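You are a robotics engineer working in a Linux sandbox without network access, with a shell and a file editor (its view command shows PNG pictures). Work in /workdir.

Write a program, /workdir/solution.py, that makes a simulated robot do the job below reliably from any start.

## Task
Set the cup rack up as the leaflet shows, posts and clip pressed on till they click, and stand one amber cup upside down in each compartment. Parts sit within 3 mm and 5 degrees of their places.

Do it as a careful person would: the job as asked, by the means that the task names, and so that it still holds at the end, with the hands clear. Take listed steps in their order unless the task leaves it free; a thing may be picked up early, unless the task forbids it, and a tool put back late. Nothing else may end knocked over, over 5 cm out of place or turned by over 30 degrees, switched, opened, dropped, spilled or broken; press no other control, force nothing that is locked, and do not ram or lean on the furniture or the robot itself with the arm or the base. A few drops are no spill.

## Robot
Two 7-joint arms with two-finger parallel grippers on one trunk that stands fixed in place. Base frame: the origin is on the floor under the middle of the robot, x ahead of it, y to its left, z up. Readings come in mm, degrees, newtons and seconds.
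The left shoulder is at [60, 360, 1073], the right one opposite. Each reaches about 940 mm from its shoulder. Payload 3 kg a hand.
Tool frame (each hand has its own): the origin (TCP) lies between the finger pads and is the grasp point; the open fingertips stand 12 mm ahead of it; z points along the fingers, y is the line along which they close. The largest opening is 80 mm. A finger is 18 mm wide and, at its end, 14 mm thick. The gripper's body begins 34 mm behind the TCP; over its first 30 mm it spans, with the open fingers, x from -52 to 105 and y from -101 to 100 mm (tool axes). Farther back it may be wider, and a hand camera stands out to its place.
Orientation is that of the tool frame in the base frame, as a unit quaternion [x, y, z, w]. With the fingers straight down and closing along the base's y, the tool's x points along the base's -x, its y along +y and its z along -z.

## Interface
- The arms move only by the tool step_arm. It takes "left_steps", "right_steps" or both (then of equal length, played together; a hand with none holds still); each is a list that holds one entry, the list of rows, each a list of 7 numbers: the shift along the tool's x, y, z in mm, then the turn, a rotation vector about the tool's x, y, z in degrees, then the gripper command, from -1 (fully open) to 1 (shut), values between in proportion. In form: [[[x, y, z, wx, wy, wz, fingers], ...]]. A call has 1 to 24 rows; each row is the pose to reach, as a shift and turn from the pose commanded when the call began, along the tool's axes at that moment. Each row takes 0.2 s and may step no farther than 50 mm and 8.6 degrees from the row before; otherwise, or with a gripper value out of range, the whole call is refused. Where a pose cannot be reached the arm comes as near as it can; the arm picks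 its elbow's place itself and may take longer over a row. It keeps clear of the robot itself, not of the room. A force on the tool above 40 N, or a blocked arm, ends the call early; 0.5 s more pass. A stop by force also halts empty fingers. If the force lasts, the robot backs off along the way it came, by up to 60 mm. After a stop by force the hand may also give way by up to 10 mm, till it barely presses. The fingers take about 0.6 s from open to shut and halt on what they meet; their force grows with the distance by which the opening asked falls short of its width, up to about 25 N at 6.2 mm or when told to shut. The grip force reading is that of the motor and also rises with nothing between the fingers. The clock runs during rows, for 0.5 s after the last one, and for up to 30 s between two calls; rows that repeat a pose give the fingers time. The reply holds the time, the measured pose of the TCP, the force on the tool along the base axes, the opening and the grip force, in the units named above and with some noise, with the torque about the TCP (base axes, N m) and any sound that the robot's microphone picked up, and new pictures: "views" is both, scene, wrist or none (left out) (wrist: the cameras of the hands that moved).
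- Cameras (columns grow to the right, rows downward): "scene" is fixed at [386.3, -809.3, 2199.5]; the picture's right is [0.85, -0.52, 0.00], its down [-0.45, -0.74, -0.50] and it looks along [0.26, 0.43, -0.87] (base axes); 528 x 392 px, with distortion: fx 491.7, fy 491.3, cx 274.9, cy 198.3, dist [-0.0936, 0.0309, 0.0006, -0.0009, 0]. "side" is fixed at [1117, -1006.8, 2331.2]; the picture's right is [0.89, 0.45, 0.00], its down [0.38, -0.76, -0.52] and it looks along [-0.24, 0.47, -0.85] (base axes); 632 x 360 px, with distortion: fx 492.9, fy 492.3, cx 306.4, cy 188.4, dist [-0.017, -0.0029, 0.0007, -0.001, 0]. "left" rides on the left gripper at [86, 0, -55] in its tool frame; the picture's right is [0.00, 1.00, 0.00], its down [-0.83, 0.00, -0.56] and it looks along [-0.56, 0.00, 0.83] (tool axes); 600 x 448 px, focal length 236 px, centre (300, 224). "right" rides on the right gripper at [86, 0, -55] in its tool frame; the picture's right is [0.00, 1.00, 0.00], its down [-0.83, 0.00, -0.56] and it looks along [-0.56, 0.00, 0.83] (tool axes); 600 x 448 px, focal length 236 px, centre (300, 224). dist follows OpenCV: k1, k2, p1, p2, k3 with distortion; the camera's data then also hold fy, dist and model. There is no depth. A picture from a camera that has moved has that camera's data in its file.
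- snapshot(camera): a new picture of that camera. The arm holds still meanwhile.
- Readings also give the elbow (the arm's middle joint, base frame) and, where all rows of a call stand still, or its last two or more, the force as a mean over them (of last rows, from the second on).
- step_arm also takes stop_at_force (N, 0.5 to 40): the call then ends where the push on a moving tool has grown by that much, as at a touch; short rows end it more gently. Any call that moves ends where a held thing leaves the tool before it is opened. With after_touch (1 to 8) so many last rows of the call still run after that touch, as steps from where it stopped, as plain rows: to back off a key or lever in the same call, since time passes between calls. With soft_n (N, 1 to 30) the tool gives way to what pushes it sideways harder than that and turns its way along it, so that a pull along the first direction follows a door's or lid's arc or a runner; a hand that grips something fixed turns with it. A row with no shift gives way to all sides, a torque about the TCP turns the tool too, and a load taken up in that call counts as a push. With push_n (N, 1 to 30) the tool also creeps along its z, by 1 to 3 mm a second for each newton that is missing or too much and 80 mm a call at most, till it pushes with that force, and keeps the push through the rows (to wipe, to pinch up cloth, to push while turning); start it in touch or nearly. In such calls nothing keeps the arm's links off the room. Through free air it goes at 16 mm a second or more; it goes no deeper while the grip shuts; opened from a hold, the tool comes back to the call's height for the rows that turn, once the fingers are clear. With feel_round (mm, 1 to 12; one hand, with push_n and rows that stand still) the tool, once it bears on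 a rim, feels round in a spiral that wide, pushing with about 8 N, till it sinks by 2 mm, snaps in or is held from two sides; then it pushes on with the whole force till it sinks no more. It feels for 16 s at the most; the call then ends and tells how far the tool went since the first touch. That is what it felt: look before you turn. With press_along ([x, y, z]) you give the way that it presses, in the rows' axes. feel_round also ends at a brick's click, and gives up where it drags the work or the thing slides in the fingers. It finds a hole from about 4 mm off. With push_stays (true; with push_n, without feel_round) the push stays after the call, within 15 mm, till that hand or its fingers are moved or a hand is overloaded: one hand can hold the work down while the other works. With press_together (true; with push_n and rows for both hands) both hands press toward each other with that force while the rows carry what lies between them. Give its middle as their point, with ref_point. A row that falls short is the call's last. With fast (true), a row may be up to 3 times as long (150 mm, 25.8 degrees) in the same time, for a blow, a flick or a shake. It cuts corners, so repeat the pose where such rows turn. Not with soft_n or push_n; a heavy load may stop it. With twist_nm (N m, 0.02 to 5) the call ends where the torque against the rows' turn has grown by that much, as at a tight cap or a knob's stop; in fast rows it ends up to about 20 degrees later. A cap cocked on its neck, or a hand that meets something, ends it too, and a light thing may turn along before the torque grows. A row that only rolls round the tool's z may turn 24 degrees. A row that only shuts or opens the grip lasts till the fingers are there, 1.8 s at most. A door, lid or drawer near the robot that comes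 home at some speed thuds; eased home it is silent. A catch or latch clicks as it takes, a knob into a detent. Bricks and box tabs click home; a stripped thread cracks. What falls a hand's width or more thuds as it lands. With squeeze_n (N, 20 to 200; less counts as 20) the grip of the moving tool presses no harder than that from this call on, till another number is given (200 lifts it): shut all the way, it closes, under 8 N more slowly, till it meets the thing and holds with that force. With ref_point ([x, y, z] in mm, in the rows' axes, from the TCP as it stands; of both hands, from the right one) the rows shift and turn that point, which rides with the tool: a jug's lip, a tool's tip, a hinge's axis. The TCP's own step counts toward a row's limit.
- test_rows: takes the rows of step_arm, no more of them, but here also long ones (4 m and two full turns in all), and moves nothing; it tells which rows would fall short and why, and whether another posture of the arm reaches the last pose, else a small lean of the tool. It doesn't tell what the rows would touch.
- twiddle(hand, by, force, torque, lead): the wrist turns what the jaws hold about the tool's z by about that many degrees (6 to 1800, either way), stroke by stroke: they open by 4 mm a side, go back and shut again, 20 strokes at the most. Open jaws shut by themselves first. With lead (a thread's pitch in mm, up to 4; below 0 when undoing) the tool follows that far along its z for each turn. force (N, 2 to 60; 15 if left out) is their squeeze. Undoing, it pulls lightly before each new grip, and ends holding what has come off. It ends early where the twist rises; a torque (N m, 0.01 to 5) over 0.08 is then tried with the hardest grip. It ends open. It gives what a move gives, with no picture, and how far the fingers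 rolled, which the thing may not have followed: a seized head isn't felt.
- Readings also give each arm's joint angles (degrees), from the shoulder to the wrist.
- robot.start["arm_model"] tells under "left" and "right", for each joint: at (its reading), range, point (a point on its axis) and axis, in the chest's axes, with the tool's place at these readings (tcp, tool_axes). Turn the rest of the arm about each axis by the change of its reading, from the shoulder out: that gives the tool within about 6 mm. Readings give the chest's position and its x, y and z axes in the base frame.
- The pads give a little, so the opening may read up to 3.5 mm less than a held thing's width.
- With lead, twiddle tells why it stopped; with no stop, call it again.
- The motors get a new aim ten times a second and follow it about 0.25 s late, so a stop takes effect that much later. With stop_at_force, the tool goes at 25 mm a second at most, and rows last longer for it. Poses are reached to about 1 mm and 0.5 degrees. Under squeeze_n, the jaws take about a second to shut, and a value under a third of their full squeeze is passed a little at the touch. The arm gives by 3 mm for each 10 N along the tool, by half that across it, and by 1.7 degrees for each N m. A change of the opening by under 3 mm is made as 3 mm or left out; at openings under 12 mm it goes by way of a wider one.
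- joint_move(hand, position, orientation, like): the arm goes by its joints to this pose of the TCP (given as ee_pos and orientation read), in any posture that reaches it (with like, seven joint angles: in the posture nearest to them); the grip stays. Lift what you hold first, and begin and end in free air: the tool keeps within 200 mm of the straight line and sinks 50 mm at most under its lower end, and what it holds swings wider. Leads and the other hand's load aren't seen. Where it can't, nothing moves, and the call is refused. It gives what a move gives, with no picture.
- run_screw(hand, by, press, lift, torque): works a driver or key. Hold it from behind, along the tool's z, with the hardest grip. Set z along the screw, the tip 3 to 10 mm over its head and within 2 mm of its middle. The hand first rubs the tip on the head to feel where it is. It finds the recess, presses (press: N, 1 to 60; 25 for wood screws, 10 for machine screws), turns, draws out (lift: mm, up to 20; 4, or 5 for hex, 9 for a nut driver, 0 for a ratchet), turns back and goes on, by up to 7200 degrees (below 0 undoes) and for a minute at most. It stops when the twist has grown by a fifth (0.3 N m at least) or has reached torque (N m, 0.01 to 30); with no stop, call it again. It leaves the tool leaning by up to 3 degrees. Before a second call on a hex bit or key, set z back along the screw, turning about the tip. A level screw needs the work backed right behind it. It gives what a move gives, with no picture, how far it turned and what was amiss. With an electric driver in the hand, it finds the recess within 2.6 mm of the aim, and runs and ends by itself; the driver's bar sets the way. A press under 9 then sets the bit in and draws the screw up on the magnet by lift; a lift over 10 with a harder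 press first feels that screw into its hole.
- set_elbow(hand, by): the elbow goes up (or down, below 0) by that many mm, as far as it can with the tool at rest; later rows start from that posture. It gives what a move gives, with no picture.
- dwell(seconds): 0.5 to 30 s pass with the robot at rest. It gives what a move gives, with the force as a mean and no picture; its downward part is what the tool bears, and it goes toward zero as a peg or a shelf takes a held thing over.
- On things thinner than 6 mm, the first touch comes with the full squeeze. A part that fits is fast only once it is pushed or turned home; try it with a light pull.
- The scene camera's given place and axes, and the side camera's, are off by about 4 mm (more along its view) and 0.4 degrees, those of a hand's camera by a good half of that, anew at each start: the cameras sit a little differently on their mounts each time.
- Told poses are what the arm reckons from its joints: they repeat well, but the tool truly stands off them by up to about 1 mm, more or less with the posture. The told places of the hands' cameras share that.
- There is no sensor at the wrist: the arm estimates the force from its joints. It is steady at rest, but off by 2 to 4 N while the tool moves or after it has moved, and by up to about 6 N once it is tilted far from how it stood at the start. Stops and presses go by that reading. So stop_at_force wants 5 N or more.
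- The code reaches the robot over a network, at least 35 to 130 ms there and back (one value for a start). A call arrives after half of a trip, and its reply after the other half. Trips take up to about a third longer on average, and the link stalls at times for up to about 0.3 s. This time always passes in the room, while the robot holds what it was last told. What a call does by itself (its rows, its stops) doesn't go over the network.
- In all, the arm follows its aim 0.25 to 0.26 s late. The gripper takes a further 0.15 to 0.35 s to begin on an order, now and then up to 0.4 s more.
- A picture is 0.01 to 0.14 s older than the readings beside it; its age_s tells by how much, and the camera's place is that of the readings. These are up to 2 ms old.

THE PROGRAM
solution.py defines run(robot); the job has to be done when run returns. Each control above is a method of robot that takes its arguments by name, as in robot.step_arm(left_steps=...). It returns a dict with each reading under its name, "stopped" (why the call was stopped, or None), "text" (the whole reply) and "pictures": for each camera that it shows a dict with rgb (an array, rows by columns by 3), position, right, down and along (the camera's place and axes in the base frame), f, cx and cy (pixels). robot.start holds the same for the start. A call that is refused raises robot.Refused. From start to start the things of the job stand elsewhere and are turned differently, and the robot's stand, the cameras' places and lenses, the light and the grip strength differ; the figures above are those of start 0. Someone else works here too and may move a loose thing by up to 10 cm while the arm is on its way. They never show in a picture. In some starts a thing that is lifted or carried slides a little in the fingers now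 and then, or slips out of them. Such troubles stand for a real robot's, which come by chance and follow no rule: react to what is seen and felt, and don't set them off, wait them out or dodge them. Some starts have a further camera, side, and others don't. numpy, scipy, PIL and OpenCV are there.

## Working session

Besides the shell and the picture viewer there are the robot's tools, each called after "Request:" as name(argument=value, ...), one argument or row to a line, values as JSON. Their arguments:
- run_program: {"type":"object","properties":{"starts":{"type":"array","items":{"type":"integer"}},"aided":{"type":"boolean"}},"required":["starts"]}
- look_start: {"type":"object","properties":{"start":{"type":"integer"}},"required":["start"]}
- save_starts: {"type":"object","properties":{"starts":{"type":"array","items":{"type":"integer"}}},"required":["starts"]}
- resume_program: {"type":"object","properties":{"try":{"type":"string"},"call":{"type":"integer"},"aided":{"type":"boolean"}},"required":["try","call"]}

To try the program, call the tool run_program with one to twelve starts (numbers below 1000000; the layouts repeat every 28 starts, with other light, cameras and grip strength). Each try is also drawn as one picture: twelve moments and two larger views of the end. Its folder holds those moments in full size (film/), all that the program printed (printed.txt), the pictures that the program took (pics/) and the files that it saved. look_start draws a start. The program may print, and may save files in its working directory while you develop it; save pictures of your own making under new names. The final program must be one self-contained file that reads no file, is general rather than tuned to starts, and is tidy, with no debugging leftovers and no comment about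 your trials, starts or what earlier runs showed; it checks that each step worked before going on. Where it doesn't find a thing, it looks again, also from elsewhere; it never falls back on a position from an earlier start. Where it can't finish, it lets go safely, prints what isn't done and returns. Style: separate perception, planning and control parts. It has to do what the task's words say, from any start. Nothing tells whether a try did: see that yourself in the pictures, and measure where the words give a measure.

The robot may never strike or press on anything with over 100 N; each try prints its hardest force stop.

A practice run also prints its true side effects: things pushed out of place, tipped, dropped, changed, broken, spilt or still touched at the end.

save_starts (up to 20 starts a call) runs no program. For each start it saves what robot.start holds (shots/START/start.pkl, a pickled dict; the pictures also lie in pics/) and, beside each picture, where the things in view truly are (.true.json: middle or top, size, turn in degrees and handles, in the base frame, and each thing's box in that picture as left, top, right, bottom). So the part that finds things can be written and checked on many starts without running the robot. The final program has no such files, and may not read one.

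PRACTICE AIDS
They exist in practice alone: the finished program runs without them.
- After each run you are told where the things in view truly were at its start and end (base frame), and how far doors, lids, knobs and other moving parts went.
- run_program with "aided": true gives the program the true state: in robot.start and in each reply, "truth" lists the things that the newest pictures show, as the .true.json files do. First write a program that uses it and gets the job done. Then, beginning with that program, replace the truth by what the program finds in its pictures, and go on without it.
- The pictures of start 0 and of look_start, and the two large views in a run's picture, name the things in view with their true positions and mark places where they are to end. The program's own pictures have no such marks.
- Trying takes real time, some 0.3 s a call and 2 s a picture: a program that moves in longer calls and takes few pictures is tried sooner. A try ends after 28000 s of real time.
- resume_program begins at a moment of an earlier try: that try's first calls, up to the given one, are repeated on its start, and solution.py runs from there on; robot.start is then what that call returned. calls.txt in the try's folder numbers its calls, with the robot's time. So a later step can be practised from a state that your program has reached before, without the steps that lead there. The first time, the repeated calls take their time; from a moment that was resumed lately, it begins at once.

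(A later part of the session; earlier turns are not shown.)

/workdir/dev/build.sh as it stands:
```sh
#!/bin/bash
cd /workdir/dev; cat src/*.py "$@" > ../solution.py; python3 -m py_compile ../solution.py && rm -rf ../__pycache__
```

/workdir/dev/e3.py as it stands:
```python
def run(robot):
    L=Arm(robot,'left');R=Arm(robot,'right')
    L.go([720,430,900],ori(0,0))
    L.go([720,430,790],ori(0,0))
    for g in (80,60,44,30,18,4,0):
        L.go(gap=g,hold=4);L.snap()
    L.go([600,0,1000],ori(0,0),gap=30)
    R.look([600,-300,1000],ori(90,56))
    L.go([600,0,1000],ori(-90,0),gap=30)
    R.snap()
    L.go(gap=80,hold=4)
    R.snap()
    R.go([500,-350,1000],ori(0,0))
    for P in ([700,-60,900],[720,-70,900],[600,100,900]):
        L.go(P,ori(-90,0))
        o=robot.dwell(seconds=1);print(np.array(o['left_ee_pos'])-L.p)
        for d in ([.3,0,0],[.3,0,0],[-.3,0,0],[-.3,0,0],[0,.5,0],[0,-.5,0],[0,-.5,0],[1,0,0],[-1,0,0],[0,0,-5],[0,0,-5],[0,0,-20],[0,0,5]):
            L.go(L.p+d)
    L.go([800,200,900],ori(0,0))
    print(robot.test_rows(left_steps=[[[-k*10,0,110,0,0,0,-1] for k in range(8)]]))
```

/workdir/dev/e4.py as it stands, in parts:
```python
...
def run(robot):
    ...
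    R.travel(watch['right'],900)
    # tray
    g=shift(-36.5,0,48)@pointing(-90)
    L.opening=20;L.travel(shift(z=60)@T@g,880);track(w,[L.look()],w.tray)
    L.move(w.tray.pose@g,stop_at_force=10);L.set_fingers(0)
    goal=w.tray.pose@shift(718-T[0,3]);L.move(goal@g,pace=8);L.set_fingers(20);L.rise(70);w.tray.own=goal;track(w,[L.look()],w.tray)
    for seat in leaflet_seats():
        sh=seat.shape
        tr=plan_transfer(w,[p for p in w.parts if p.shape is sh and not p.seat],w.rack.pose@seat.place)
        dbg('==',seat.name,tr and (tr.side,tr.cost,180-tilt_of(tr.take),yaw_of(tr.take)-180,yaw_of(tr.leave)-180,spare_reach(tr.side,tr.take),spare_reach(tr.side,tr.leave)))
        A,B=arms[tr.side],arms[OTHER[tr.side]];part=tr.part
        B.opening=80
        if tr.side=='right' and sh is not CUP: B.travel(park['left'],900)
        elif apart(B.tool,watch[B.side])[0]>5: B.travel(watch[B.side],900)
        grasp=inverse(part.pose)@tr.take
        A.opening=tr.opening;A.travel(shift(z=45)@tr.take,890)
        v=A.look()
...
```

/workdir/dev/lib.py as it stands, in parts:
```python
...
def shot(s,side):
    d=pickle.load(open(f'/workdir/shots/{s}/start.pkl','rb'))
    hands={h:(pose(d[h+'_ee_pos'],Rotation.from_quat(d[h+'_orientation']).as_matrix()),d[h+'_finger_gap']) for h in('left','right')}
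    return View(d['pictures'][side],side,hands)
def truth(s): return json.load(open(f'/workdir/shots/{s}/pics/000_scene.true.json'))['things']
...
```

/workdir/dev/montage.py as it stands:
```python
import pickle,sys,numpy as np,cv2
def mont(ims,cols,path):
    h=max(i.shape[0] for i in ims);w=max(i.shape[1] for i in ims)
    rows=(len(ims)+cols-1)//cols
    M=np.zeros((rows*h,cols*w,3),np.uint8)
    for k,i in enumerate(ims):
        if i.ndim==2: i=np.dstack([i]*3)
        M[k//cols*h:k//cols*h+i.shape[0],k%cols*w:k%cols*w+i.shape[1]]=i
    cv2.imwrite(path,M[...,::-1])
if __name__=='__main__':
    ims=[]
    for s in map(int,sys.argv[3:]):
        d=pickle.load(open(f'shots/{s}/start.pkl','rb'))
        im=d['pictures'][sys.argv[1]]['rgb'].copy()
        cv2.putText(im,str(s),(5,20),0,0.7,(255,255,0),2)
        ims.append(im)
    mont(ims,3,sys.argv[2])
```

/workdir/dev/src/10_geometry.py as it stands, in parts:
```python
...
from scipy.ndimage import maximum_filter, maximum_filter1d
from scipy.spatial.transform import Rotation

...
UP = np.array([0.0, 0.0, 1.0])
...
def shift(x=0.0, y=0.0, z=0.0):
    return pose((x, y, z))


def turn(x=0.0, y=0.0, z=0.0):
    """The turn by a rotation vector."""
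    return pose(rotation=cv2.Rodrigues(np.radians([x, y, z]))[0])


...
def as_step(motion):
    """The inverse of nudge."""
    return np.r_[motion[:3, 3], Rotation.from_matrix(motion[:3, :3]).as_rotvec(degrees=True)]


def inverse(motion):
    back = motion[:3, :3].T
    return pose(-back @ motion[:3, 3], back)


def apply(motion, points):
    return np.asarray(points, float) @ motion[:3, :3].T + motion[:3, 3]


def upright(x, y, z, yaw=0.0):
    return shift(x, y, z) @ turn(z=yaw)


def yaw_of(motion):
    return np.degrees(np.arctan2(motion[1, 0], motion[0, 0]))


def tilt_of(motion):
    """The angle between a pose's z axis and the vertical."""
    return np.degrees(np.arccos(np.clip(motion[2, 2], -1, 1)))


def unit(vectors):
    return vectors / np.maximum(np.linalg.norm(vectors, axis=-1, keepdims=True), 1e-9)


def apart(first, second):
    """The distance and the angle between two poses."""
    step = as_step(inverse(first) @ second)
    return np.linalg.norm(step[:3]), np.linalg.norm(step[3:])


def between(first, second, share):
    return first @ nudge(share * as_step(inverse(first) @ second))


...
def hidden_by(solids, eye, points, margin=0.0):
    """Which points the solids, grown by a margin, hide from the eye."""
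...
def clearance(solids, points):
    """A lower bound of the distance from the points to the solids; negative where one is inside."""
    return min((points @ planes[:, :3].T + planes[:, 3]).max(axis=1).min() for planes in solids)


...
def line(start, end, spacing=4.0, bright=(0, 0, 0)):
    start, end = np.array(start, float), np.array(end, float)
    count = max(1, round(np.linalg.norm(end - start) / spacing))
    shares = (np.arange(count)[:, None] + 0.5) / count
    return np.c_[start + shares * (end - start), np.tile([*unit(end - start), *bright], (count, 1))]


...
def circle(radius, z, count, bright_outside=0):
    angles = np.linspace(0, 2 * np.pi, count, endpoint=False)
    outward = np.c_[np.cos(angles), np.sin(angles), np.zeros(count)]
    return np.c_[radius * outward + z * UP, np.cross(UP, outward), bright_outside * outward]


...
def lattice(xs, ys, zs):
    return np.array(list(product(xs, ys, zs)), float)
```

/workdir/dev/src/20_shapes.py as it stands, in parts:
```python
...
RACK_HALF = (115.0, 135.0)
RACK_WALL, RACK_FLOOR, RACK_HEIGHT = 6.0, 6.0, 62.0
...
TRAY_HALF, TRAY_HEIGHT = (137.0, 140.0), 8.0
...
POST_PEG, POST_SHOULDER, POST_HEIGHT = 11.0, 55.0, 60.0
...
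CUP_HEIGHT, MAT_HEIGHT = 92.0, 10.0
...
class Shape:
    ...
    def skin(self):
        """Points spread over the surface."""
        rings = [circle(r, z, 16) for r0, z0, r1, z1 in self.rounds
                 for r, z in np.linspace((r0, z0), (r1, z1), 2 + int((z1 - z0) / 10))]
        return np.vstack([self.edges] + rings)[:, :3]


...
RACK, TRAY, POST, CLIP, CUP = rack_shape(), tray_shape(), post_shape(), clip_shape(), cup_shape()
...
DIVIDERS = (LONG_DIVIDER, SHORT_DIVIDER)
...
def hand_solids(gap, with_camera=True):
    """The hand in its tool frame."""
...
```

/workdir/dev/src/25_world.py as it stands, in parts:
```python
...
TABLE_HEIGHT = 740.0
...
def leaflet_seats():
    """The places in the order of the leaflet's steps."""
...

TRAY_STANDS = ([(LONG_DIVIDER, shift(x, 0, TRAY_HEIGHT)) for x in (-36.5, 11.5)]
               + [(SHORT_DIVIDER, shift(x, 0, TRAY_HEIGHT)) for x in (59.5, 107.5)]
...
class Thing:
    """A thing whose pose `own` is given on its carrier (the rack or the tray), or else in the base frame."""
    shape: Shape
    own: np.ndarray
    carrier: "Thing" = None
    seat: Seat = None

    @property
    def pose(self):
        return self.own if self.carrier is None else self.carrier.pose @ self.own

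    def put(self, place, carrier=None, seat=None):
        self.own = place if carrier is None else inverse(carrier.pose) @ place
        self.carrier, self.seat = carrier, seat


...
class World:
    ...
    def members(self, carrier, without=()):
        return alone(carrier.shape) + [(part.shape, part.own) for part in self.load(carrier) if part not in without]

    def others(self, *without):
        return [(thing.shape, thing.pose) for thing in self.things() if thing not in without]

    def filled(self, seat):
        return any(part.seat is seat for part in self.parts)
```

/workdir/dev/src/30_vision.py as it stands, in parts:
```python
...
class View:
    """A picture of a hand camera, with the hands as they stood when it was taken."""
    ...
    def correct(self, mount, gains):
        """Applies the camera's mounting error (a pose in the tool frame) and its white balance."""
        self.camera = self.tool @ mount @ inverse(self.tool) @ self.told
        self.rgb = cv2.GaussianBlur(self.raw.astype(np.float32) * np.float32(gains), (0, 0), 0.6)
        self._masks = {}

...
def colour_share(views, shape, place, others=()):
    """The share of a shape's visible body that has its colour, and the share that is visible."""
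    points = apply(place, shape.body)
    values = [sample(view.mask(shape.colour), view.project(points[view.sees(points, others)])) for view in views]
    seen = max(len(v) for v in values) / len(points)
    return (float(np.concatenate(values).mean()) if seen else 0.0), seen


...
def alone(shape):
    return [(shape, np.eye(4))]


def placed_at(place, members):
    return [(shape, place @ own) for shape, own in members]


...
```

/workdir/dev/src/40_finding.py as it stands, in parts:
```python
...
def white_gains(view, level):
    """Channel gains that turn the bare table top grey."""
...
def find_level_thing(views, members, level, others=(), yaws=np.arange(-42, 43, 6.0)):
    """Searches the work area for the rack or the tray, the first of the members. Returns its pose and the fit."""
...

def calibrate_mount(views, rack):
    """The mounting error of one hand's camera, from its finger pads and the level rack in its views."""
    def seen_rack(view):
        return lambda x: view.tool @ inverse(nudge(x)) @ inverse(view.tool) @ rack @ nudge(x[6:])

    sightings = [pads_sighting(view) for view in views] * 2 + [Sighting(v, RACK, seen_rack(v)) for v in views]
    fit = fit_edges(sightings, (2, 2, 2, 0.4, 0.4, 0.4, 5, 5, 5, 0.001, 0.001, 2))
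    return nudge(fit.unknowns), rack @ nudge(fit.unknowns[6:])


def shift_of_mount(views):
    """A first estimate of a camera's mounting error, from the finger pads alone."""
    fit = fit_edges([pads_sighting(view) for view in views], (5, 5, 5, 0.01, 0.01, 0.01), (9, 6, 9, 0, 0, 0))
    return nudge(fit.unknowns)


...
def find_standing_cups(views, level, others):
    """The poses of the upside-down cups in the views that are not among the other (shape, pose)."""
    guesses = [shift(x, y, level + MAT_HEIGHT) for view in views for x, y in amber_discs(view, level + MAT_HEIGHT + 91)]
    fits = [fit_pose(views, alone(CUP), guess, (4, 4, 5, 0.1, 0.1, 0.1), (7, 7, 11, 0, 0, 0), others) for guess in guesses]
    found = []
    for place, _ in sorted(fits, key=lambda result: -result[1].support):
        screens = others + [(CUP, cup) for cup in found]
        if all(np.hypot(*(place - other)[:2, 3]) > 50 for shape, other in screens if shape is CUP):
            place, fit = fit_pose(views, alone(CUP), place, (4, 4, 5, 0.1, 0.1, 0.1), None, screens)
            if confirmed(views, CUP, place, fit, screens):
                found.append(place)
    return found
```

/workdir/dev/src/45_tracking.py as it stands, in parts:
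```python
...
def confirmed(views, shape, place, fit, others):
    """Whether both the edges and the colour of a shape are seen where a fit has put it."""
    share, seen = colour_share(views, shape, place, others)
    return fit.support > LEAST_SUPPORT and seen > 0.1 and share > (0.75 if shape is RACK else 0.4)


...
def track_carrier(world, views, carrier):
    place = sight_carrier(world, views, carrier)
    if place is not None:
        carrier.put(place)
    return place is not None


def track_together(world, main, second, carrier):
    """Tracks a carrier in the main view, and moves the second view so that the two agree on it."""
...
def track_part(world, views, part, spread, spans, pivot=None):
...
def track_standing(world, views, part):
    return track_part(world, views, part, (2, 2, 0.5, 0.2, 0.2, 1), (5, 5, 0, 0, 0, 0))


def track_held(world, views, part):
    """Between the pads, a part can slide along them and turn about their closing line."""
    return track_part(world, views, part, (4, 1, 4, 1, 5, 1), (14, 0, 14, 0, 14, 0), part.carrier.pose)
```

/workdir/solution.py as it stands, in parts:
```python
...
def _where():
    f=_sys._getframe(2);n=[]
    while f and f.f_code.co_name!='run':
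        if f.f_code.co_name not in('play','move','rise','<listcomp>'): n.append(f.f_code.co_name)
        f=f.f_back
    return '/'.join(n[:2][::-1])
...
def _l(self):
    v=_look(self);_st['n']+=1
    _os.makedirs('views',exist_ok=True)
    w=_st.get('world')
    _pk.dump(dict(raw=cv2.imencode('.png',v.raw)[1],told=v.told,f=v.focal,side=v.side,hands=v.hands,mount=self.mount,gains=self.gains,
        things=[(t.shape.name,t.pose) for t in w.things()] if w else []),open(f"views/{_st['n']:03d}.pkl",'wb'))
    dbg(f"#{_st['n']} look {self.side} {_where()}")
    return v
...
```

```bash
cd /workdir/dev; cat > src/60_planning.py <<'EOF'
# ======================================================================================
# Planning: reach, free room and routes
# ======================================================================================

SHOULDERS = {"left": np.array([60.0, 360.0, 1073.0]), "right": np.array([60.0, -360.0, 1073.0])}
OTHER = {"left": "right", "right": "left"}
OUTWARD = {"left": 1, "right": -1}
ARM_LENGTH, WRIST_TO_TCP, WRIST_OFFSET, ROLL_RANGE = 719.0, 207.0, 88.0, (-108, 198)
CAMERA_PLACE, CAMERA_LEAN = np.array([86.0, 0.0, -55.0]), 34.0
WIDE_OPEN = 80.0
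HAND_SPHERES = np.array([(0, y, -10, 30) for y in (-40, 0, 40)] + [(0, y, -72, 45) for y in (-70, -25, 25, 70)]
                        + [(90, 0, -65, 35)] + [(0, 0, z, 58) for z in (-125, -175, -225)], float)


def pointing(yaw, lean=0.0):
    """The tool looking along `yaw` with its fingers down, leant forward about their closing line."""
    return turn(z=yaw) @ turn(y=180 - lean)


def looking_at(target, yaw, elevation, distance):
    """The tool pose whose camera looks down at the target by `elevation`, along `yaw`."""
    tool = pointing(yaw, 90 - elevation - CAMERA_LEAN)
    eye = apply(pose(target) @ turn(z=yaw) @ turn(y=elevation), (-distance, 0, 0))
    return pose(eye) @ tool @ pose(-CAMERA_PLACE)


def parked(side):
    return shift(470, 430 * OUTWARD[side], 990) @ pointing(-20 * OUTWARD[side])


def bearing(side, point):
    away = point - SHOULDERS[side]
    return np.degrees(np.arctan2(away[1], away[0]))


def shoulder_from_wrist(side, tool):
    return apply(inverse(tool), SHOULDERS[side]) + WRIST_TO_TCP * UP


def roll_of(side, tool):
    """How far the last joint has turned the hand's camera away from the shoulder."""
    x, y, _ = shoulder_from_wrist(side, tool)
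    return (np.degrees(np.arctan2(y, x)) + 135) % 360 - 135


def spare_reach(side, tool):
    """By how much the arm is short of being stretched at a tool pose; negative where it cannot get there."""
    if not ROLL_RANGE[0] < roll_of(side, tool) < ROLL_RANGE[1]:
        return -np.inf
    x, y, z = shoulder_from_wrist(side, tool)
    return ARM_LENGTH - np.hypot(np.hypot(x, y) - WRIST_OFFSET, z)


def arm_spheres(side, tool):
    """Spheres (x, y, z, radius) that cover the hand, the wrist and the forearm."""
    shoulder = SHOULDERS[side]
    wrist = apply(tool, (*WRIST_OFFSET * unit(shoulder_from_wrist(side, tool)[:2]), -WRIST_TO_TCP))
    bend = np.sqrt(max(ARM_LENGTH ** 2 - np.sum((wrist - shoulder) ** 2), 0))
    forearm = np.linspace(wrist, (wrist + shoulder + bend * UP) / 2, 6)
    return np.vstack([np.c_[apply(tool, HAND_SPHERES[:, :3]), HAND_SPHERES[:, 3]], np.c_[forearm, np.full(6, 85)]])


def arms_clear(side, tools, other_tool, margin=20.0):
    """Whether an arm keeps clear of the other one at all these tool poses."""
    own, other = np.vstack([arm_spheres(side, tool) for tool in tools]), arm_spheres(OTHER[side], other_tool)
    return bool(np.min(cdist(own[:, :3], other[:, :3]) - own[:, 3:] - other[:, 3]) > margin)


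@lru_cache(maxsize=64)
def hand_corners(gap):
    """The points of a hand that can be its lowest."""
    ys = (-gap / 2 - 14, -gap / 2, gap / 2, gap / 2 + 14)
    return np.vstack([lattice((-6, 6), ys, [12]), lattice((-9, 9), ys, [9]),
                      lattice((-15, 15), np.linspace(-101, 101, 9), [-36]),
                      lattice((-53, 72, 112), (-20, 20), (-44, -84)), circle(70, -250, 8)[:, :3]])


def obstacle_points(others):
    return np.vstack([np.zeros((0, 3))] + [apply(place, shape.skin) for shape, place in others])


def free_room(tool, gap, obstacles, level):
    """The room, up to 10 mm, that the obstacle points and the table leave a hand that comes straight down."""
    lowest = apply(tool, hand_corners(gap))[:, 2].min()
    near = obstacles[(obstacles[:, 2] > lowest - 10) & (np.abs(obstacles[:, :2] - tool[:2, 3]).max(axis=1) < 150)]
    room = min(lowest - level, 10.0)
    if len(near) and room > 0:
        swept = np.vstack([near - rise * UP for rise in (0, 12, 30)])
        room = min(room, clearance(hand_solids(gap), apply(inverse(tool), swept)))
    return room


def stations(start, route, spacing=25.0):
    """Closely spaced poses along a route."""
    tools = []
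    for first, second in zip([start, *route], route):
        distance, angle = apart(first, second)
        count = 1 + int(max(distance, 2 * angle) / spacing)
        tools += [between(first, second, (k + 1) / count) for k in range(count)]
    return tools


def plan_route(side, start, goal, moving, obstacles, level):
    """Waypoints up, across and down to the goal that keep the moving points (tool frame) above all obstacles."""
    way = [start, goal]
    rolls = [roll_of(side, tool) for tool in way]
    if abs(rolls[1] - rolls[0]) > 120:
        middle = between(start, goal, 0.5)[:3, 3]
        way.insert(1, pose(middle) @ pointing(bearing(side, middle) + np.mean(rolls)))
    height, tree = -np.inf, cKDTree(obstacles[:, :2])
    for tool in [start, *stations(start, way[1:])]:
        points = apply(tool, moving)
        tops = [obstacles[below, 2].max(initial=level + MAT_HEIGHT) for below in tree.query_ball_point(points[:, :2], 28)]
        height = max(height, tool[2, 3] + np.max(tops - points[:, 2]) + 15)
    raised = [shift(z=max(0, height - tool[2, 3])) @ tool for tool in way]
    route = [*raised, goal]
    return [tool for before, tool in zip([start, *route], route) if max(apart(before, tool)) > 1e-3] or [goal]


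# ======================================================================================
# Planning: grasps, pushes and viewpoints
# ======================================================================================

@dataclass
class Grasp:
    """A tool pose in a thing's frame, the thing's width there, and what speaks against it."""
    tool: np.ndarray
    width: float
    cost: float

    @property
    def opening(self):
        return self.width + 15


@dataclass
class Transfer:
    """How a hand takes a thing and brings it to a goal, with the tool's poses there."""
    side: str
    thing: Thing
    grasp: Grasp
    take: np.ndarray
    leave: np.ndarray
    cost: float


@lru_cache
def grasps(shape):
    """The grasps from above on a standing thing, the best first."""
    if shape is RACK:
        found = [Grasp(shift(RACK_WALL / 2 - RACK_HALF[0], offset, RACK_HEIGHT - 4) @ pointing(yaw, lean),
                       RACK_WALL, 0.1 * abs(offset) + 0.3 * lean)
                 for offset, yaw, lean in product((0, 70, -70), (90, -90), (0, 15))]
    elif shape in DIVIDERS:
        found = [Grasp(shift(0, offset, shape.height - 4) @ pointing(-90, lean), shape.width,
                       0.1 * abs(offset) + 0.3 * lean) for offset, lean in product((0, 20, -20), (0, 6, 12, 18))]
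    elif shape is CLIP:
        found = [Grasp(shift(z=shape.height - 3) @ pointing(-90, lean), shape.width, 0.3 * lean) for lean in (0, 10, 20)]
    else:
        z, leans = (POST_SHOULDER - 8, range(0, 41, 8)) if shape is POST else (CUP_HEIGHT - 13, range(0, 26, 5))
        found = [Grasp(shift(z=z) @ pointing(0, lean) @ shift(z=-3), shape.width, 0.3 * lean) for lean in leans]
    return sorted(found, key=lambda grasp: grasp.cost)


def spins(shape):
    """The turns about its own z that leave a shape as it is."""
    step = 15 if shape.rounds else 360 if shape in (RACK, TRAY) else 180
    return [turn(z=angle) for angle in range(0, 360, step)]


def easiest(side, tools, gap, obstacles, level):
    """The least strain among tool poses, and the pose that has it; infinite if the hand gets to none."""
    spares = [spare_reach(side, tool) for tool in tools]
    options = [(0.4 * max(0, 30 - spare) + 0.01 * abs(roll_of(side, tool)), tool)
               for spare, tool in zip(spares, tools) if spare > 8]
    best = (np.inf, None)
    for strain, tool in sorted(options, key=lambda option: option[0]):
        if strain < best[0]:
            room = free_room(tool, gap, obstacles, level)
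            if room > 1.5 and strain + max(0, 7 - room) < best[0]:
                best = (strain + max(0, 7 - room), tool)
    return best


def plan_transfer(world, things, goal, choice, sides=tuple(SHOULDERS)):
    """The easiest way to bring one of some like things to the goal with one of a choice of grasps, or None."""
    best = None
    for thing in things:
        ends = [(place, obstacle_points(world.others(thing, *world.load(thing))
                                        + placed_at(place, world.members(thing)))) for place in (goal, thing.pose)]
        for grasp, side in product(choice, sides):
            cost, tools = grasp.cost, []
            for place, obstacles in ends:
                if cost < (best.cost - 0.5 if best else np.inf):
                    options = [place @ spin @ grasp.tool for spin in spins(thing.shape)]
                    strain, tool = easiest(side, options, grasp.opening, obstacles, world.level)
                    cost, tools = cost + strain, [tool, *tools]
            if cost < (best.cost - 0.5 if best else np.inf):
                best = Transfer(side, thing, grasp, *tools, cost)
    return best


def plan_drag(world, carrier, goal):
    """How to slide the rack by its front wall, or the tray by a divider that stands in it."""
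    choice = grasps(RACK) if carrier.shape is RACK else [
        Grasp(part.own @ spin @ grasp.tool, grasp.width, grasp.cost + 0.05 * part.own[0, 3])
        for part in world.load(carrier) if part.shape in DIVIDERS
        for grasp in grasps(part.shape) for spin in spins(part.shape)]
    return plan_transfer(world, [carrier], goal, choice)


def plan_push(world, carrier, target):
    """The side and the tool poses (before, at and after the touch) to push a carrier with two fingers, or None."""
    way = apply(inverse(carrier.pose), target)
    axis = int(abs(way[1]) > abs(way[0]))
    half, lean, height = (RACK_HALF, 30, 48) if carrier.shape is RACK else (TRAY_HALF, 0, 2.5)
    touch = upright(*carrier.pose[:2, 3], world.level, yaw_of(carrier.pose) + 90 * axis + 180 * (way[axis] < 0))
    touch = touch @ shift(-half[axis] - 8, 0, height)
    tools = [touch @ shift(x) @ pointing(0, lean) @ shift(z=-12) for x in (-10, 0, abs(way[axis]))]
    room = free_room(tools[0], WIDE_OPEN, obstacle_points(world.others()), world.level)
    spares = {side: min(spare_reach(side, tool) for tool in tools) for side in SHOULDERS}
    side = max(spares, key=spares.get)
    return (side, *tools) if spares[side] > 8 and room > 1.5 else None


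def viewpoints(side, target, level, elevations, distances):
    """Tool poses within reach and well above the table from which a hand's camera sees the target."""
    for swing, elevation, distance in product(range(-60, 61, 15), elevations, distances):
        tool = looking_at(target, bearing(side, target) + swing, elevation, distance)
        if 25 < spare_reach(side, tool) < 400 and apply(tool, hand_corners(WIDE_OPEN))[:, 2].min() > level + 135:
            yield tool


def plan_watch(world, side, present, holder, gap, shape, place):
    """Where one hand watches best a part that the other holds, across that hand's own line of sight."""
    points = apply(place, shape.skin[::3])
    middle = points.mean(axis=0)
    across = unit(np.cross(UP, middle - apply(holder, CAMERA_PLACE)))

    def worth(tool):
        eye = apply(tool, CAMERA_PLACE)
        hidden = hidden_by(hand_solids(gap), *(apply(inverse(holder), p) for p in (eye, points)), 2.0)
        return (1 - hidden.mean()) * (0.3 + abs(unit(middle - eye) @ across)) / np.linalg.norm(middle - eye)

    options = [(worth(tool) / (1 + apart(present, tool)[0] / 2000), tool)
               for tool in viewpoints(side, middle - 30 * UP, world.level, (27, 35, 43), (270, 330, 390, 450))]
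    for _, tool in sorted(options, key=lambda option: -option[0]):
        if arms_clear(side, stations(present, [tool], 50), holder) and arms_clear(side, [tool], holder, 45):
            return tool
    return present


EOF
sed -i 's/^from scipy.spatial.transform import Rotation/from scipy.spatial import cKDTree\nfrom scipy.spatial.distance import cdist\nfrom scipy.spatial.transform import Rotation/' src/10_geometry.py
cat > src/70_arms.py <<'EOF'
# ======================================================================================
# Control: the arms
# ======================================================================================

MAX_ROWS = 24


class Trouble(Exception):
    """A step did not go as planned."""


class Arm:
    """One arm with its hand and camera, and their newest readings. `pose` is that of the tool."""

    def __init__(self, arms, side):
        self.arms, self.side = arms, side
        self.mount, self.gains = np.eye(4), np.ones(3)
        self.read(arms.robot.start)
        self.opening, self.held_width = self.gap, None

    def read(self, reply):
        rotation = Rotation.from_quat(reply[f"{self.side}_orientation"]).as_matrix()
        self.pose = pose(reply[f"{self.side}_ee_pos"], rotation)
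        self.gap = reply[f"{self.side}_finger_gap"]
        self.force = np.array(reply[f"{self.side}_wrist_force"])

    @property
    def other(self):
        return self.arms[OTHER[self.side]]

    def play(self, path, **options):
        """Runs through up to MAX_ROWS tool poses. Returns why it stopped early, or None."""
        fingers = float(np.clip(1 - 2 * self.opening / WIDE_OPEN, -1, 1))
        rows = [[*as_step(inverse(self.pose) @ tool).tolist(), fingers] for tool in path]
        stopped = self.arms.call("step_arm", **{f"{self.side}_steps": [rows]}, **options)["stopped"]
        for arm in self.arms.values():
            if arm.held_width and (arm.gap < arm.held_width / 2 or arm is self and "left the tool" in (stopped or "")):
                arm.held_width = None
                raise Trouble(f"the {arm.side} hand lost its load")
        return stopped

    def rows(self, waypoints, pace):
        """Tool poses at most `pace` apart that ease from waypoint to waypoint, in pieces of one call each."""
        path = []
        for first, second in zip([self.pose, *waypoints], waypoints):
            distance, angle = apart(first, second)
            ease_in = [] if path else [0.4]
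            speeds = ease_in + [1.0] * int(np.ceil(max(distance / pace, angle / 7.5) - sum(ease_in) - 0.4)) + [0.4]
            path += [between(first, second, share) for share in np.cumsum(speeds) / sum(speeds)]
        return np.array_split(np.array(path), -(-len(path) // MAX_ROWS))

    def move(self, *waypoints, pace=30.0, **options):
        """Goes straight from waypoint to waypoint, expecting nothing in the way."""
        for piece in self.rows(waypoints, pace):
            stopped = self.play(piece, **options)
            distance, angle = apart(self.pose, piece[-1])
            if stopped or distance > 15 or angle > 5:
                raise Trouble(stopped or f"the {self.side} arm fell short")

    def rise(self, height, **options):
        self.move(shift(z=height) @ self.pose, **options)

    def feel(self, *waypoints, force=8.0, pace=5.0):
        """Goes slowly through the waypoints till it touches. Returns how far above the last one it ends."""
        for piece in self.rows(waypoints, pace):
            if self.play(piece, stop_at_force=force):
                break
        return self.pose[2, 3] - waypoints[-1][2, 3]

    def open(self, opening):
        self.opening, self.held_width = opening, None
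        self.play([self.pose] * 3)

    def grip(self, width):
        self.open(0.0)
        if not max(width - 4, 1.5) < self.gap < width + 3:
            raise Trouble(f"the fingers shut to {self.gap:.0f} mm instead of {width:.0f} mm")
        self.held_width = self.gap

    def look(self):
        picture = self.arms.robot.snapshot(camera=self.side)["pictures"][self.side]
        hands = {arm.side: (arm.pose, arm.gap) for arm in self.arms.values()}
        return View(picture, self.side, hands, self.mount, self.gains)


class Arms(dict):
    """Both arms by their sides, and the number of clicks heard so far."""

    def __init__(self, robot):
        self.robot, self.clicks = robot, 0
        super().__init__({side: Arm(self, side) for side in SHOULDERS})

    def call(self, control, **arguments):
        try:
            reply = getattr(self.robot, control)(**arguments)
        except self.robot.Refused as refusal:
            raise Trouble(str(refusal)) from refusal
        for arm in self.values():
            arm.read(reply)
        self.clicks += any(sound in str(reply.get("heard")) for sound in ("snap", "click"))
        return reply


EOF
cat > src/80_skills.py <<'EOF'
# ======================================================================================
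# Control: skills
# ======================================================================================

RACK_WORKPLACE = (695.0, -122.0)
TRAY_WORK_DEPTH = 718.0


class Worker:
    """The robot at the table, with what it knows of the things there."""

    def __init__(self, robot):
        self.arms, self.world = Arms(robot), World()

    # Moving about

    def route(self, arm, goal):
        load = self.world.load(arm)
        moving = [hand_corners(max(arm.gap, arm.opening))] + [apply(part.own, part.shape.skin[::4]) for part in load]
        obstacles = obstacle_points(self.world.others(*load))
        return plan_route(arm.side, arm.pose, goal, np.vstack(moving), obstacles, self.world.level)

    def go(self, arm, goal):
        """Takes a hand to a pose over everything on the table; the other hand makes way if it has to."""
        route = self.route(arm, goal)
        if not arms_clear(arm.side, stations(arm.pose, route, 50), arm.other.pose):
            if arm.other.held_width:
                raise Trouble("the arms are in each other's way")
            arm.other.move(*self.route(arm.other, parked(arm.other.side)), pace=40)
        arm.move(*route, pace=24 if arm.held_width else 40)

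    def look_from(self, arm, tool):
        arm.opening = WIDE_OPEN
        if max(apart(arm.pose, tool)) > 3 or arm.gap < WIDE_OPEN - 5:
            self.go(arm, tool)
        return arm.look()

    # Finding things

    def calibrate(self, arm, near):
        """Finds the rack with one hand's camera, and from it that camera's errors."""
        views = [self.look_from(arm, looking_at(near, bearing(arm.side, near) + OUTWARD[arm.side] * swing, *sight))
                 for swing, *sight in ((15, 62, 300), (-25, 45, 340))]
        arm.mount, arm.gains = shift_of_mount(views) @ arm.mount, white_gains(views[0], self.world.level)
        for view in views:
            view.correct(arm.mount, arm.gains)
        rack, fit = find_level_thing(views, alone(RACK), self.world.level)
        if not confirmed(views, RACK, rack, fit, ()):
            raise Trouble("the rack is not in sight")
        error, rack = calibrate_mount(views, upright(*rack[:3, 3], yaw_of(rack)))
        arm.mount = error @ arm.mount
        return rack

    def overviews(self, arm, near):
        return [self.look_from(arm, looking_at(near, bearing(arm.side, near) + swing, 62, 340)) for swing in (-30, 30)]

    def survey(self):
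        world = self.world
        rack = self.calibrate(self.arms["right"], np.array([790, -100, TABLE_HEIGHT + 30]))
        views = self.overviews(self.arms["right"], np.array([790, -400, TABLE_HEIGHT + 50]))
        again = self.calibrate(self.arms["left"], rack[:3, 3] + 30 * UP)
        world.level, world.rack = (rack[2, 3] + again[2, 3]) / 2, Thing(RACK, again)
        world.parts += [Thing(CUP, place) for place in find_standing_cups(views, world.level, world.others())]
        views = self.overviews(self.arms["left"], np.array([790, 200, TABLE_HEIGHT + 20]))
        tray, fit = find_level_thing(views, alone(TRAY) + TRAY_STANDS, world.level, world.others())
        if not confirmed(views, TRAY, tray, fit, world.others()):
            raise Trouble("the tray is not in sight")
        world.tray = Thing(TRAY, tray)
        world.parts += [Thing(shape, own, world.tray) for shape, own in TRAY_STANDS]

    # Taking

    def take(self, transfer):
        """Shuts the fingers on a thing, after a last look from just above it."""
        arm, thing = self.arms[transfer.side], transfer.thing
        grasp = inverse(thing.pose) @ transfer.take
        arm.opening = transfer.grasp.opening
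        self.go(arm, shift(z=50) @ transfer.take)
        views = [arm.look()]
        if thing.shape in (RACK, TRAY):
            seen = track_carrier(self.world, views, thing)
        else:
            if thing.carrier:
                track_carrier(self.world, views, thing.carrier)
            seen = track_standing(self.world, views, thing)
        if not seen:
            raise Trouble(f"the {thing.shape.name} is not where it was")
        if arm.feel(shift(z=28) @ thing.pose @ grasp, thing.pose @ grasp) > 3:
            raise Trouble("the fingers met something on their way down")
        arm.grip(transfer.grasp.width)
        return arm

    def drag(self, carrier, goal):
        transfer = plan_drag(self.world, carrier, goal)
        if not transfer:
            raise Trouble(f"the {carrier.shape.name} is out of reach")
        arm = self.take(transfer)
        start = upright(*carrier.pose[:2, 3], goal[2, 3], yaw_of(carrier.pose))
        arm.move(goal @ inverse(start) @ arm.pose, pace=8)
        carrier.put(goal)
        arm.open(transfer.grasp.opening)
        arm.rise(70)
        if not track_carrier(self.world, [arm.look()], carrier):
            raise Trouble(f"the {carrier.shape.name} did not follow the hand")

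    def push(self, carrier, target):
        plan = plan_push(self.world, carrier, target)
        if not plan:
            raise Trouble(f"there is no room to push the {carrier.shape.name}")
        side, before, touch, after = plan
        arm = self.arms[side]
        if not track_carrier(self.world, [self.look_from(arm, shift(z=70) @ before)], carrier):
            raise Trouble(f"the {carrier.shape.name} is not where it was")
        if arm.feel(before) > 3:
            raise Trouble("the fingers met something on their way down")
        arm.feel(after, force=25)
        carrier.put(shift(*(arm.pose - touch)[:2, 3]) @ carrier.pose)
        back = before @ inverse(touch) @ arm.pose
        arm.move(back, shift(z=90) @ back, pace=15)
        if not track_carrier(self.world, [arm.look()], carrier):
            raise Trouble(f"the {carrier.shape.name} did not follow the hand")

    # Seating

    def both_views(self, arm):
        views = [arm.look(), arm.other.look()]
        if not track_together(self.world, *views, self.world.rack):
            raise Trouble("the rack is not where it was")
        return views

    def insert(self, arm, part, seat):
        """Lines the held part up over its seat, as both cameras see it, and lowers it in."""
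        depth = RACK_HEIGHT - seat.place[2, 3]

        def seated_tool():
            return nearest_like(part.shape, self.world.rack.pose @ seat.place, part.pose) @ inverse(part.own)

        for _ in range(6):
            if not track_held(self.world, self.both_views(arm), part):
                raise Trouble(f"the {part.shape.name} is not seen in the hand")
            tool = seated_tool()
            distance, angle = apart(arm.pose, shift(z=depth + 10) @ tool)
            if distance > 5 or angle > 3:
                arm.move(shift(z=depth + 20) @ tool, shift(z=depth + 10) @ tool, pace=6)
                continue
            if arm.feel(shift(z=depth + 14) @ tool, shift(z=depth) @ tool, shift(z=-4) @ tool) < 4:
                return tool
            arm.move(shift(z=depth + 10 + tool[2, 3] - arm.pose[2, 3]) @ arm.pose, pace=6)
        raise Trouble(f"the {part.shape.name} does not go in")

    def press(self, arm, clicks):
        """Presses straight down, harder and harder, till a new click is heard, and eases off again."""
        start, ordered = arm.pose[2, 3], 0.0
        while self.arms.clicks == clicks and arm.force[2] < 31 and start - arm.pose[2, 3] < 7 and ordered < 30:
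            step = 6.0 if arm.force[2] < 15 else 3.0
            if arm.play([shift(z=-step * share) @ arm.pose for share in (0.3, 0.6, 1, 1)]):
                return self.arms.clicks > clicks
            ordered += step
        if ordered:
            arm.play([shift(z=ordered - (start - arm.pose[2, 3])) @ arm.pose] * 3)
        return self.arms.clicks > clicks

    def fill(self, seat):
        world = self.world
        loose = [part for part in world.parts if part.shape is seat.shape and not part.seat]
        transfer = plan_transfer(world, loose, world.rack.pose @ seat.place, grasps(seat.shape))
        if not transfer:
            raise Trouble(f"no {seat.shape.name} can be taken")
        arm, part = self.take(transfer), transfer.thing
        part.put(part.pose, arm)
        arm.rise(25, pace=6)
        self.go(arm, shift(z=RACK_HEIGHT - seat.place[2, 3] + 10) @ transfer.leave)
        watcher = arm.other
        watcher.opening = WIDE_OPEN
        self.go(watcher, plan_watch(world, watcher.side, watcher.pose, arm.pose, arm.gap, part.shape, part.pose))
        clicks = self.arms.clicks
        self.insert(arm, part, seat)
        clicked = part.shape not in (POST, CLIP) or self.press(arm, clicks)
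        arm.open(part.shape.width + 10)
        part.put(nearest_like(part.shape, world.rack.pose @ seat.place, part.pose), world.rack, seat)
        arm.rise(60, pace=15)
        if not track_part(world, self.both_views(arm), part, (3, 3, 3, 2, 2, 2), (5, 5, 8, 0, 0, 0)):
            raise Trouble(f"the {part.shape.name} is not in its seat")
        if not clicked:
            raise Trouble("no click")


EOF
python3 - <<'EOF'
p='src/25_world.py';s=open(p).read()
s=s.replace('''TRAY_STANDS =''','''def nearest_like(shape, goal, place):
    """Of the poses in which a shape looks as it does at the goal, the one nearest to a place."""
    spin = yaw_of(inverse(goal) @ place)
    return goal @ turn(z=spin if shape.rounds else 180 * round(spin / 180))


TRAY_STANDS =''')
s=s.replace("(the rack or the tray), or else","(rack, tray or hand), or else")
s=s.replace('carrier: "Thing" = None','carrier: object = None')
open(p,'w').write(s)
EOF
cat > devlog.py <<'EOF'


# ---- development logging ----
import pickle as _pk, time as _tm, sys as _sys, os as _os, traceback as _tb
np.set_printoptions(precision=1,suppress=True,linewidth=200)
_st={'n':0,'t0':_tm.time()}
def dbg(*a):
    with open('log.txt','a') as f: print(*[round(float(x),2) if isinstance(x,(float,np.floating)) else x for x in a],file=f)
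def _where():
    f=_sys._getframe(2);n=[]
    while f and f.f_code.co_name!='run':
        if f.f_code.co_name not in('play','move','<listcomp>','wrapped','fill','look_from'): n.append(f.f_code.co_name)
        f=f.f_back
    return '/'.join(n[:2][::-1])
_call=Arms.call
def _c(self,control,**kw):
    r=_call(self,control,**kw);_st['n']+=1
    side='left' if 'left_steps' in kw or kw.get('hand')=='left' else 'right';a=self[side]
    dbg(f"#{_st['n']} t{r['time']:.0f} w{_tm.time()-_st['t0']:.0f} {_where()} {side[0].upper()}",a.pose[:3,3],'g',a.gap,'F',a.force,'HEARD '+r['heard'] if r.get('heard') else '',(r['stopped'] or '')[15:130].split(';')[0])
    return r
Arms.call=_c
def _l(self):
    r=self.arms.robot.snapshot(camera=self.side)
    v=View(r["pictures"][self.side],self.side,{a.side:(a.pose,a.gap) for a in self.arms.values()},self.mount,self.gains)
    _st['n']+=1;v.n=_st['n']
    _os.makedirs('views',exist_ok=True)
    w=_st.get('world');tag=lambda c: None if c is None else getattr(c,'side',None) or c.shape.name
    _pk.dump(dict(raw=cv2.imencode('.png',v.raw)[1],told=v.told,f=v.focal,side=v.side,hands=v.hands,mount=self.mount,gains=self.gains,truth=r.get('truth'),level=w.level,
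        things=[(t.shape.name,t.pose) for t in w.things()],tags=[(tag(t.carrier),t.seat and t.seat.name) for t in w.things()]),open(f"views/{_st['n']:03d}.pkl",'wb'))
    dbg(f"#{_st['n']} look {self.side[0].upper()} {_where()}")
    return v
Arm.look=_l
_winit=World.__init__
def _wi(self,*a,**k): _winit(self,*a,**k);_st.setdefault('world',self)
World.__init__=_wi
def _after(name,show):
    f=globals().get(name)
    if f is None: return
    def wrapped(*a,**k):
        t=_tm.process_time();r=f(*a,**k);_st['cpu']=_tm.process_time()-t;show(r,*a,**k);return r
    globals()[name]=wrapped
_after('confirmed',lambda r,views,shape,place,fit,others,*a:dbg('   ','ok' if r else 'NO',shape.name,place[:3,3],round(yaw_of(place),1),'d',fit.unknowns,'s',fit.support,fit.edges,'c',*colour_share(views,shape,place,others)))
_after('plan_transfer',lambda r,*a,**k:dbg('   plan',*((r.side,'cost',r.cost,'lean',180-tilt_of(r.leave),'roll',roll_of(r.side,r.take),roll_of(r.side,r.leave),'spare',spare_reach(r.side,r.take),spare_reach(r.side,r.leave)) if r else ['none']),'cpu',_st['cpu']))
_after('calibrate_mount',lambda r,*a:dbg('   mount',as_step(r[0]),as_step(r[1])))
_after('shift_of_mount',lambda r,*a:dbg('   mount0',as_step(r)))
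def _ti(self,*a): Exception.__init__(self,*a);dbg('TROUBLE',*a)
Trouble.__init__=_ti
_fill=Worker.fill
def _f(self,seat,*a): dbg('==',seat.name);return _fill(self,seat,*a)
Worker.fill=_f;_f.__code__=_f.__code__.replace(co_name='fill')
EOF
cat > e5.py <<'EOF'
def run(robot):
    w=Worker(robot);W=w.world;w.survey();homes=[W.rack.pose[:3,3].copy(),W.tray.pose[:3,3].copy()]
    def attempt(f,*a):
        try: f(*a);return True
        except Trouble as e:
            print(_st['n'],f.__name__,getattr(a[0],'name',''),e)
            last=min(w.arms.values(),key=lambda a:a.opening);near=last.pose[:3,3]*[1,1,0]+[0,0,770]
            for arm in w.arms.values():
                arm.look()
                for p in W.load(arm):
                    if arm.held_width: arm.feel(shift(z=-100)@arm.pose)
                    W.parts.remove(p)
                if arm.opening<5: arm.open(arm.gap+15)
                if arm.pose[2,3]<900: arm.rise(900-arm.pose[2,3])
            vs=w.overviews(last,near)
            if 'where it was' in str(e) or 'follow' in str(e):
                for c in (W.rack,W.tray):
                    if c.shape.name in str(e): c.put(find_level_thing(vs,W.members(c),W.level,W.others(c,*W.load(c)))[0])
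                if getattr(a[0],'shape',0) is CUP:
                    W.parts=[p for p in W.parts if p.shape is not CUP or p.seat]
            if getattr(a[0],'shape',0) is CUP: W.parts+=[Thing(CUP,p) for p in find_standing_cups(vs,W.level,W.others())]
            return False
    for k in range(2):
        if attempt(w.drag,W.rack,upright(*RACK_WORKPLACE,W.level)): break
    for k in range(2):
        T=upright(*W.tray.pose[:2,3],W.level,yaw_of(W.tray.pose))
        if attempt(w.drag,W.tray,T@shift((TRAY_WORK_DEPTH-T[0,3])/T[0,0])): break
    for seat in leaflet_seats():
        for k in range(2):
            if attempt(w.fill,seat) or W.filled(seat): break
    attempt(w.push,W.tray,homes[1]);attempt(w.push,W.rack,homes[0])
    w.overviews(w.arms['right'],W.rack.pose[:3,3]+[0,0,50])
EOF
./build.sh devlog.py e5.py
cat > /tmp/a.py <<'EOF'
from lib import *
W=World(741,Thing(RACK,upright(790,-130,741,-6)),Thing(TRAY,upright(800,195,741,-16)))
W.parts=[Thing(s,o,W.tray) for s,o in TRAY_STANDS]+[Thing(CUP,shift(775+80*i,-420+84*j,751)) for i in(-1,0,1) for j in(-1,0,1)]
def show(n,r,t): print(n,*((r.side,round(r.cost,1),'lean',round(180-tilt_of(r.leave)),'roll',round(roll_of(r.side,r.take)),round(roll_of(r.side,r.leave)),'spare',round(spare_reach(r.side,r.take)),round(spare_reach(r.side,r.leave)),r.take[:3,3].round()) if r else ['none']),round(time.time()-t,1),end=' ')
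t=time.time();g=upright(695,-122,741);show('rack',plan_drag(W,W.rack,g),t);W.rack.put(g);print()
t=time.time();g=W.tray.pose@shift(-85);show('tray',plan_drag(W,W.tray,g),t);W.tray.put(g);print()
for seat in leaflet_seats():
    t=time.time();r=plan_transfer(W,[p for p in W.parts if p.shape is seat.shape and not p.seat],W.rack.pose@seat.place,grasps(seat.shape));show(seat.name,r,t)
    up=shift(z=RACK_HEIGHT-seat.place[2,3]+10);o=OTHER[r.side];t=time.time()
    wt=plan_watch(W,o,parked(o),up@r.leave,seat.shape.width,seat.shape,up@W.rack.pose@seat.place)
    print('| watch',wt[:3,3].round(),round(yaw_of(wt)%360-180),round(time.time()-t,1),end=' ');t=time.time()
    own=inverse(r.take)@r.thing.pose
    rt=plan_route(r.side,shift(z=25)@r.take,up@r.leave,np.vstack([hand_corners(20),apply(own,seat.shape.skin[::4])]),obstacle_points(W.others(r.thing)),741)
    print([round(x[2,3]) for x in rt],round(time.time()-t,1))
    r.thing.put(W.rack.pose@seat.place,W.rack,seat)
print(plan_push(W,W.tray,np.array([800,195,741]))[0],plan_push(W,W.rack,np.array([813,-130,741]))[0])
EOF
python3 - < /tmp/a.py
```

```text
rack right 1.3 lean 0 roll 63 66 spare 139 228 [ 679. -118.  799.] 0.0 
tray left 0.1 lean 0 roll -94 -94 spare 81 165 [765. 205. 789.] 0.0 
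far long divider left 16.1 lean 12 roll 93 -60 spare 166 9 [678. 209. 789.] 0.1 | watch [ 550. -186.  950.] 20 0.1 [884, 884, 884, 853] 0.0
near long divider left 1.4 lean 0 roll 86 -51 spare 117 34 [729. 215. 789.] 0.0 | watch [ 540. -273.  950.] 52 0.1 [858, 858, 858, 853] 0.0
left short divider left 1.2 lean 0 roll 86 35 spare 70 30 [775. 202. 789.] 0.0 | watch [ 674. -270.  947.] 84 0.1 [858, 858, 853] 0.0
right short divider left 16.5 lean 12 roll 93 44 spare 23 23 [816. 170. 789.] 0.1 | watch [ 651. -352.  947.] 77 0.1 [858, 858, 853] 0.0
far right post right 2.5 lean 8 roll -2 7 spare 37 85 [613. 209. 799.] 0.0 | watch [610. -91. 988.] -39 0.1 [866, 866, 863] 0.0
far left post left 5.1 lean 16 roll 29 -5 spare 270 37 [626. 257. 799.] 0.0 | watch [ 787. -189.  961.] 86 0.1 [866, 866, 863] 0.0
near left post left 0.4 lean 0 roll 34 4 spare 219 167 [641. 305. 799.] 0.0 | watch [ 605. -189.  961.] 94 0.1 [866, 866, 863] 0.0
near right post left 3.1 lean 8 roll 0 4 spare 234 28 [654. 354. 799.] 0.0 | watch [ 531. -430.  961.] 72 0.0 [915, 915, 863] 0.0
clip left 1.3 lean 0 roll -84 -47 spare 223 93 [595. 148. 776.] 0.0 | watch [ 534. -252.  915.] 69 0.1 [894, 894, 840] 0.0
far left cup right 1.8 lean 0 roll -17 5 spare 155 27 [ 695. -504.  833.] 0.1 | watch [716. 149. 974.] -74 0.1 [948, 948, 895] 0.0
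far middle cup right 0.8 lean 0 roll -25 11 spare 168 59 [ 695. -420.  833.] 0.1 | watch [685.  51. 974.] -64 0.1 [943, 943, 895] 0.0
far right cup right 1.0 lean 0 roll 13 -42 spare 171 82 [ 695. -336.  833.] 0.1 | watch [747. -17. 974.] -84 0.1 [948, 948, 895] 0.0
middle left cup right 0.7 lean 0 roll -19 3 spare 77 93 [ 775. -504.  833.] 0.1 | watch [564. 105. 974.] -47 0.1 [938, 938, 895] 0.0
middle middle cup right 0.8 lean 0 roll -25 9 spare 89 128 [ 775. -420.  833.] 0.2 | watch [621.  55. 974.] -67 0.1 [938, 938, 895] 0.0
middle right cup right 0.7 lean 0 roll 13 17 spare 91 153 [ 775. -336.  833.] 0.1 | watch [635. -26. 974.] -72 0.1 [934, 934, 895] 0.0
near left cup right 4.1 lean 10 roll -21 -48 spare 30 180 [ 855. -504.  833.] 0.3 | watch [639. 156. 974.] -95 0.1 [948, 948, 895] 0.0
near middle cup right 3.3 lean 5 roll -17 7 spare 28 213 [ 855. -336.  833.] 0.2 | watch [558.  59. 974.] -71 0.1 [948, 948, 895] 0.0
near right cup right 3.6 lean 5 roll -11 0 spare 26 241 [ 855. -420.  833.] 0.1 | watch [573. -23. 974.] -75 0.1 [948, 948, 895] 0.0
left right
```

```bash
cd /workdir/dev; python3 - <<'EOF'
p='src/60_planning.py';s=open(p).read()
s=s.replace("def easiest(side, tools, gap, obstacles, level):","def easiest(side, tools, roll, gap, obstacles, level):")
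s=s.replace("0.01 * abs(roll_of(side, tool)), tool)","0.01 * abs(roll_of(side, tool) - roll), tool)")
s=s.replace("""                    strain, tool = easiest(side, options, grasp.opening, obstacles, world.level)""","""                    roll = roll_of(side, tools[0]) if tools else 0.0
                    strain, tool = easiest(side, options, roll, grasp.opening, obstacles, world.level)""")
open(p,'w').write(s)
EOF
./build.sh devlog.py e5.py
```

```text
(no output)
```

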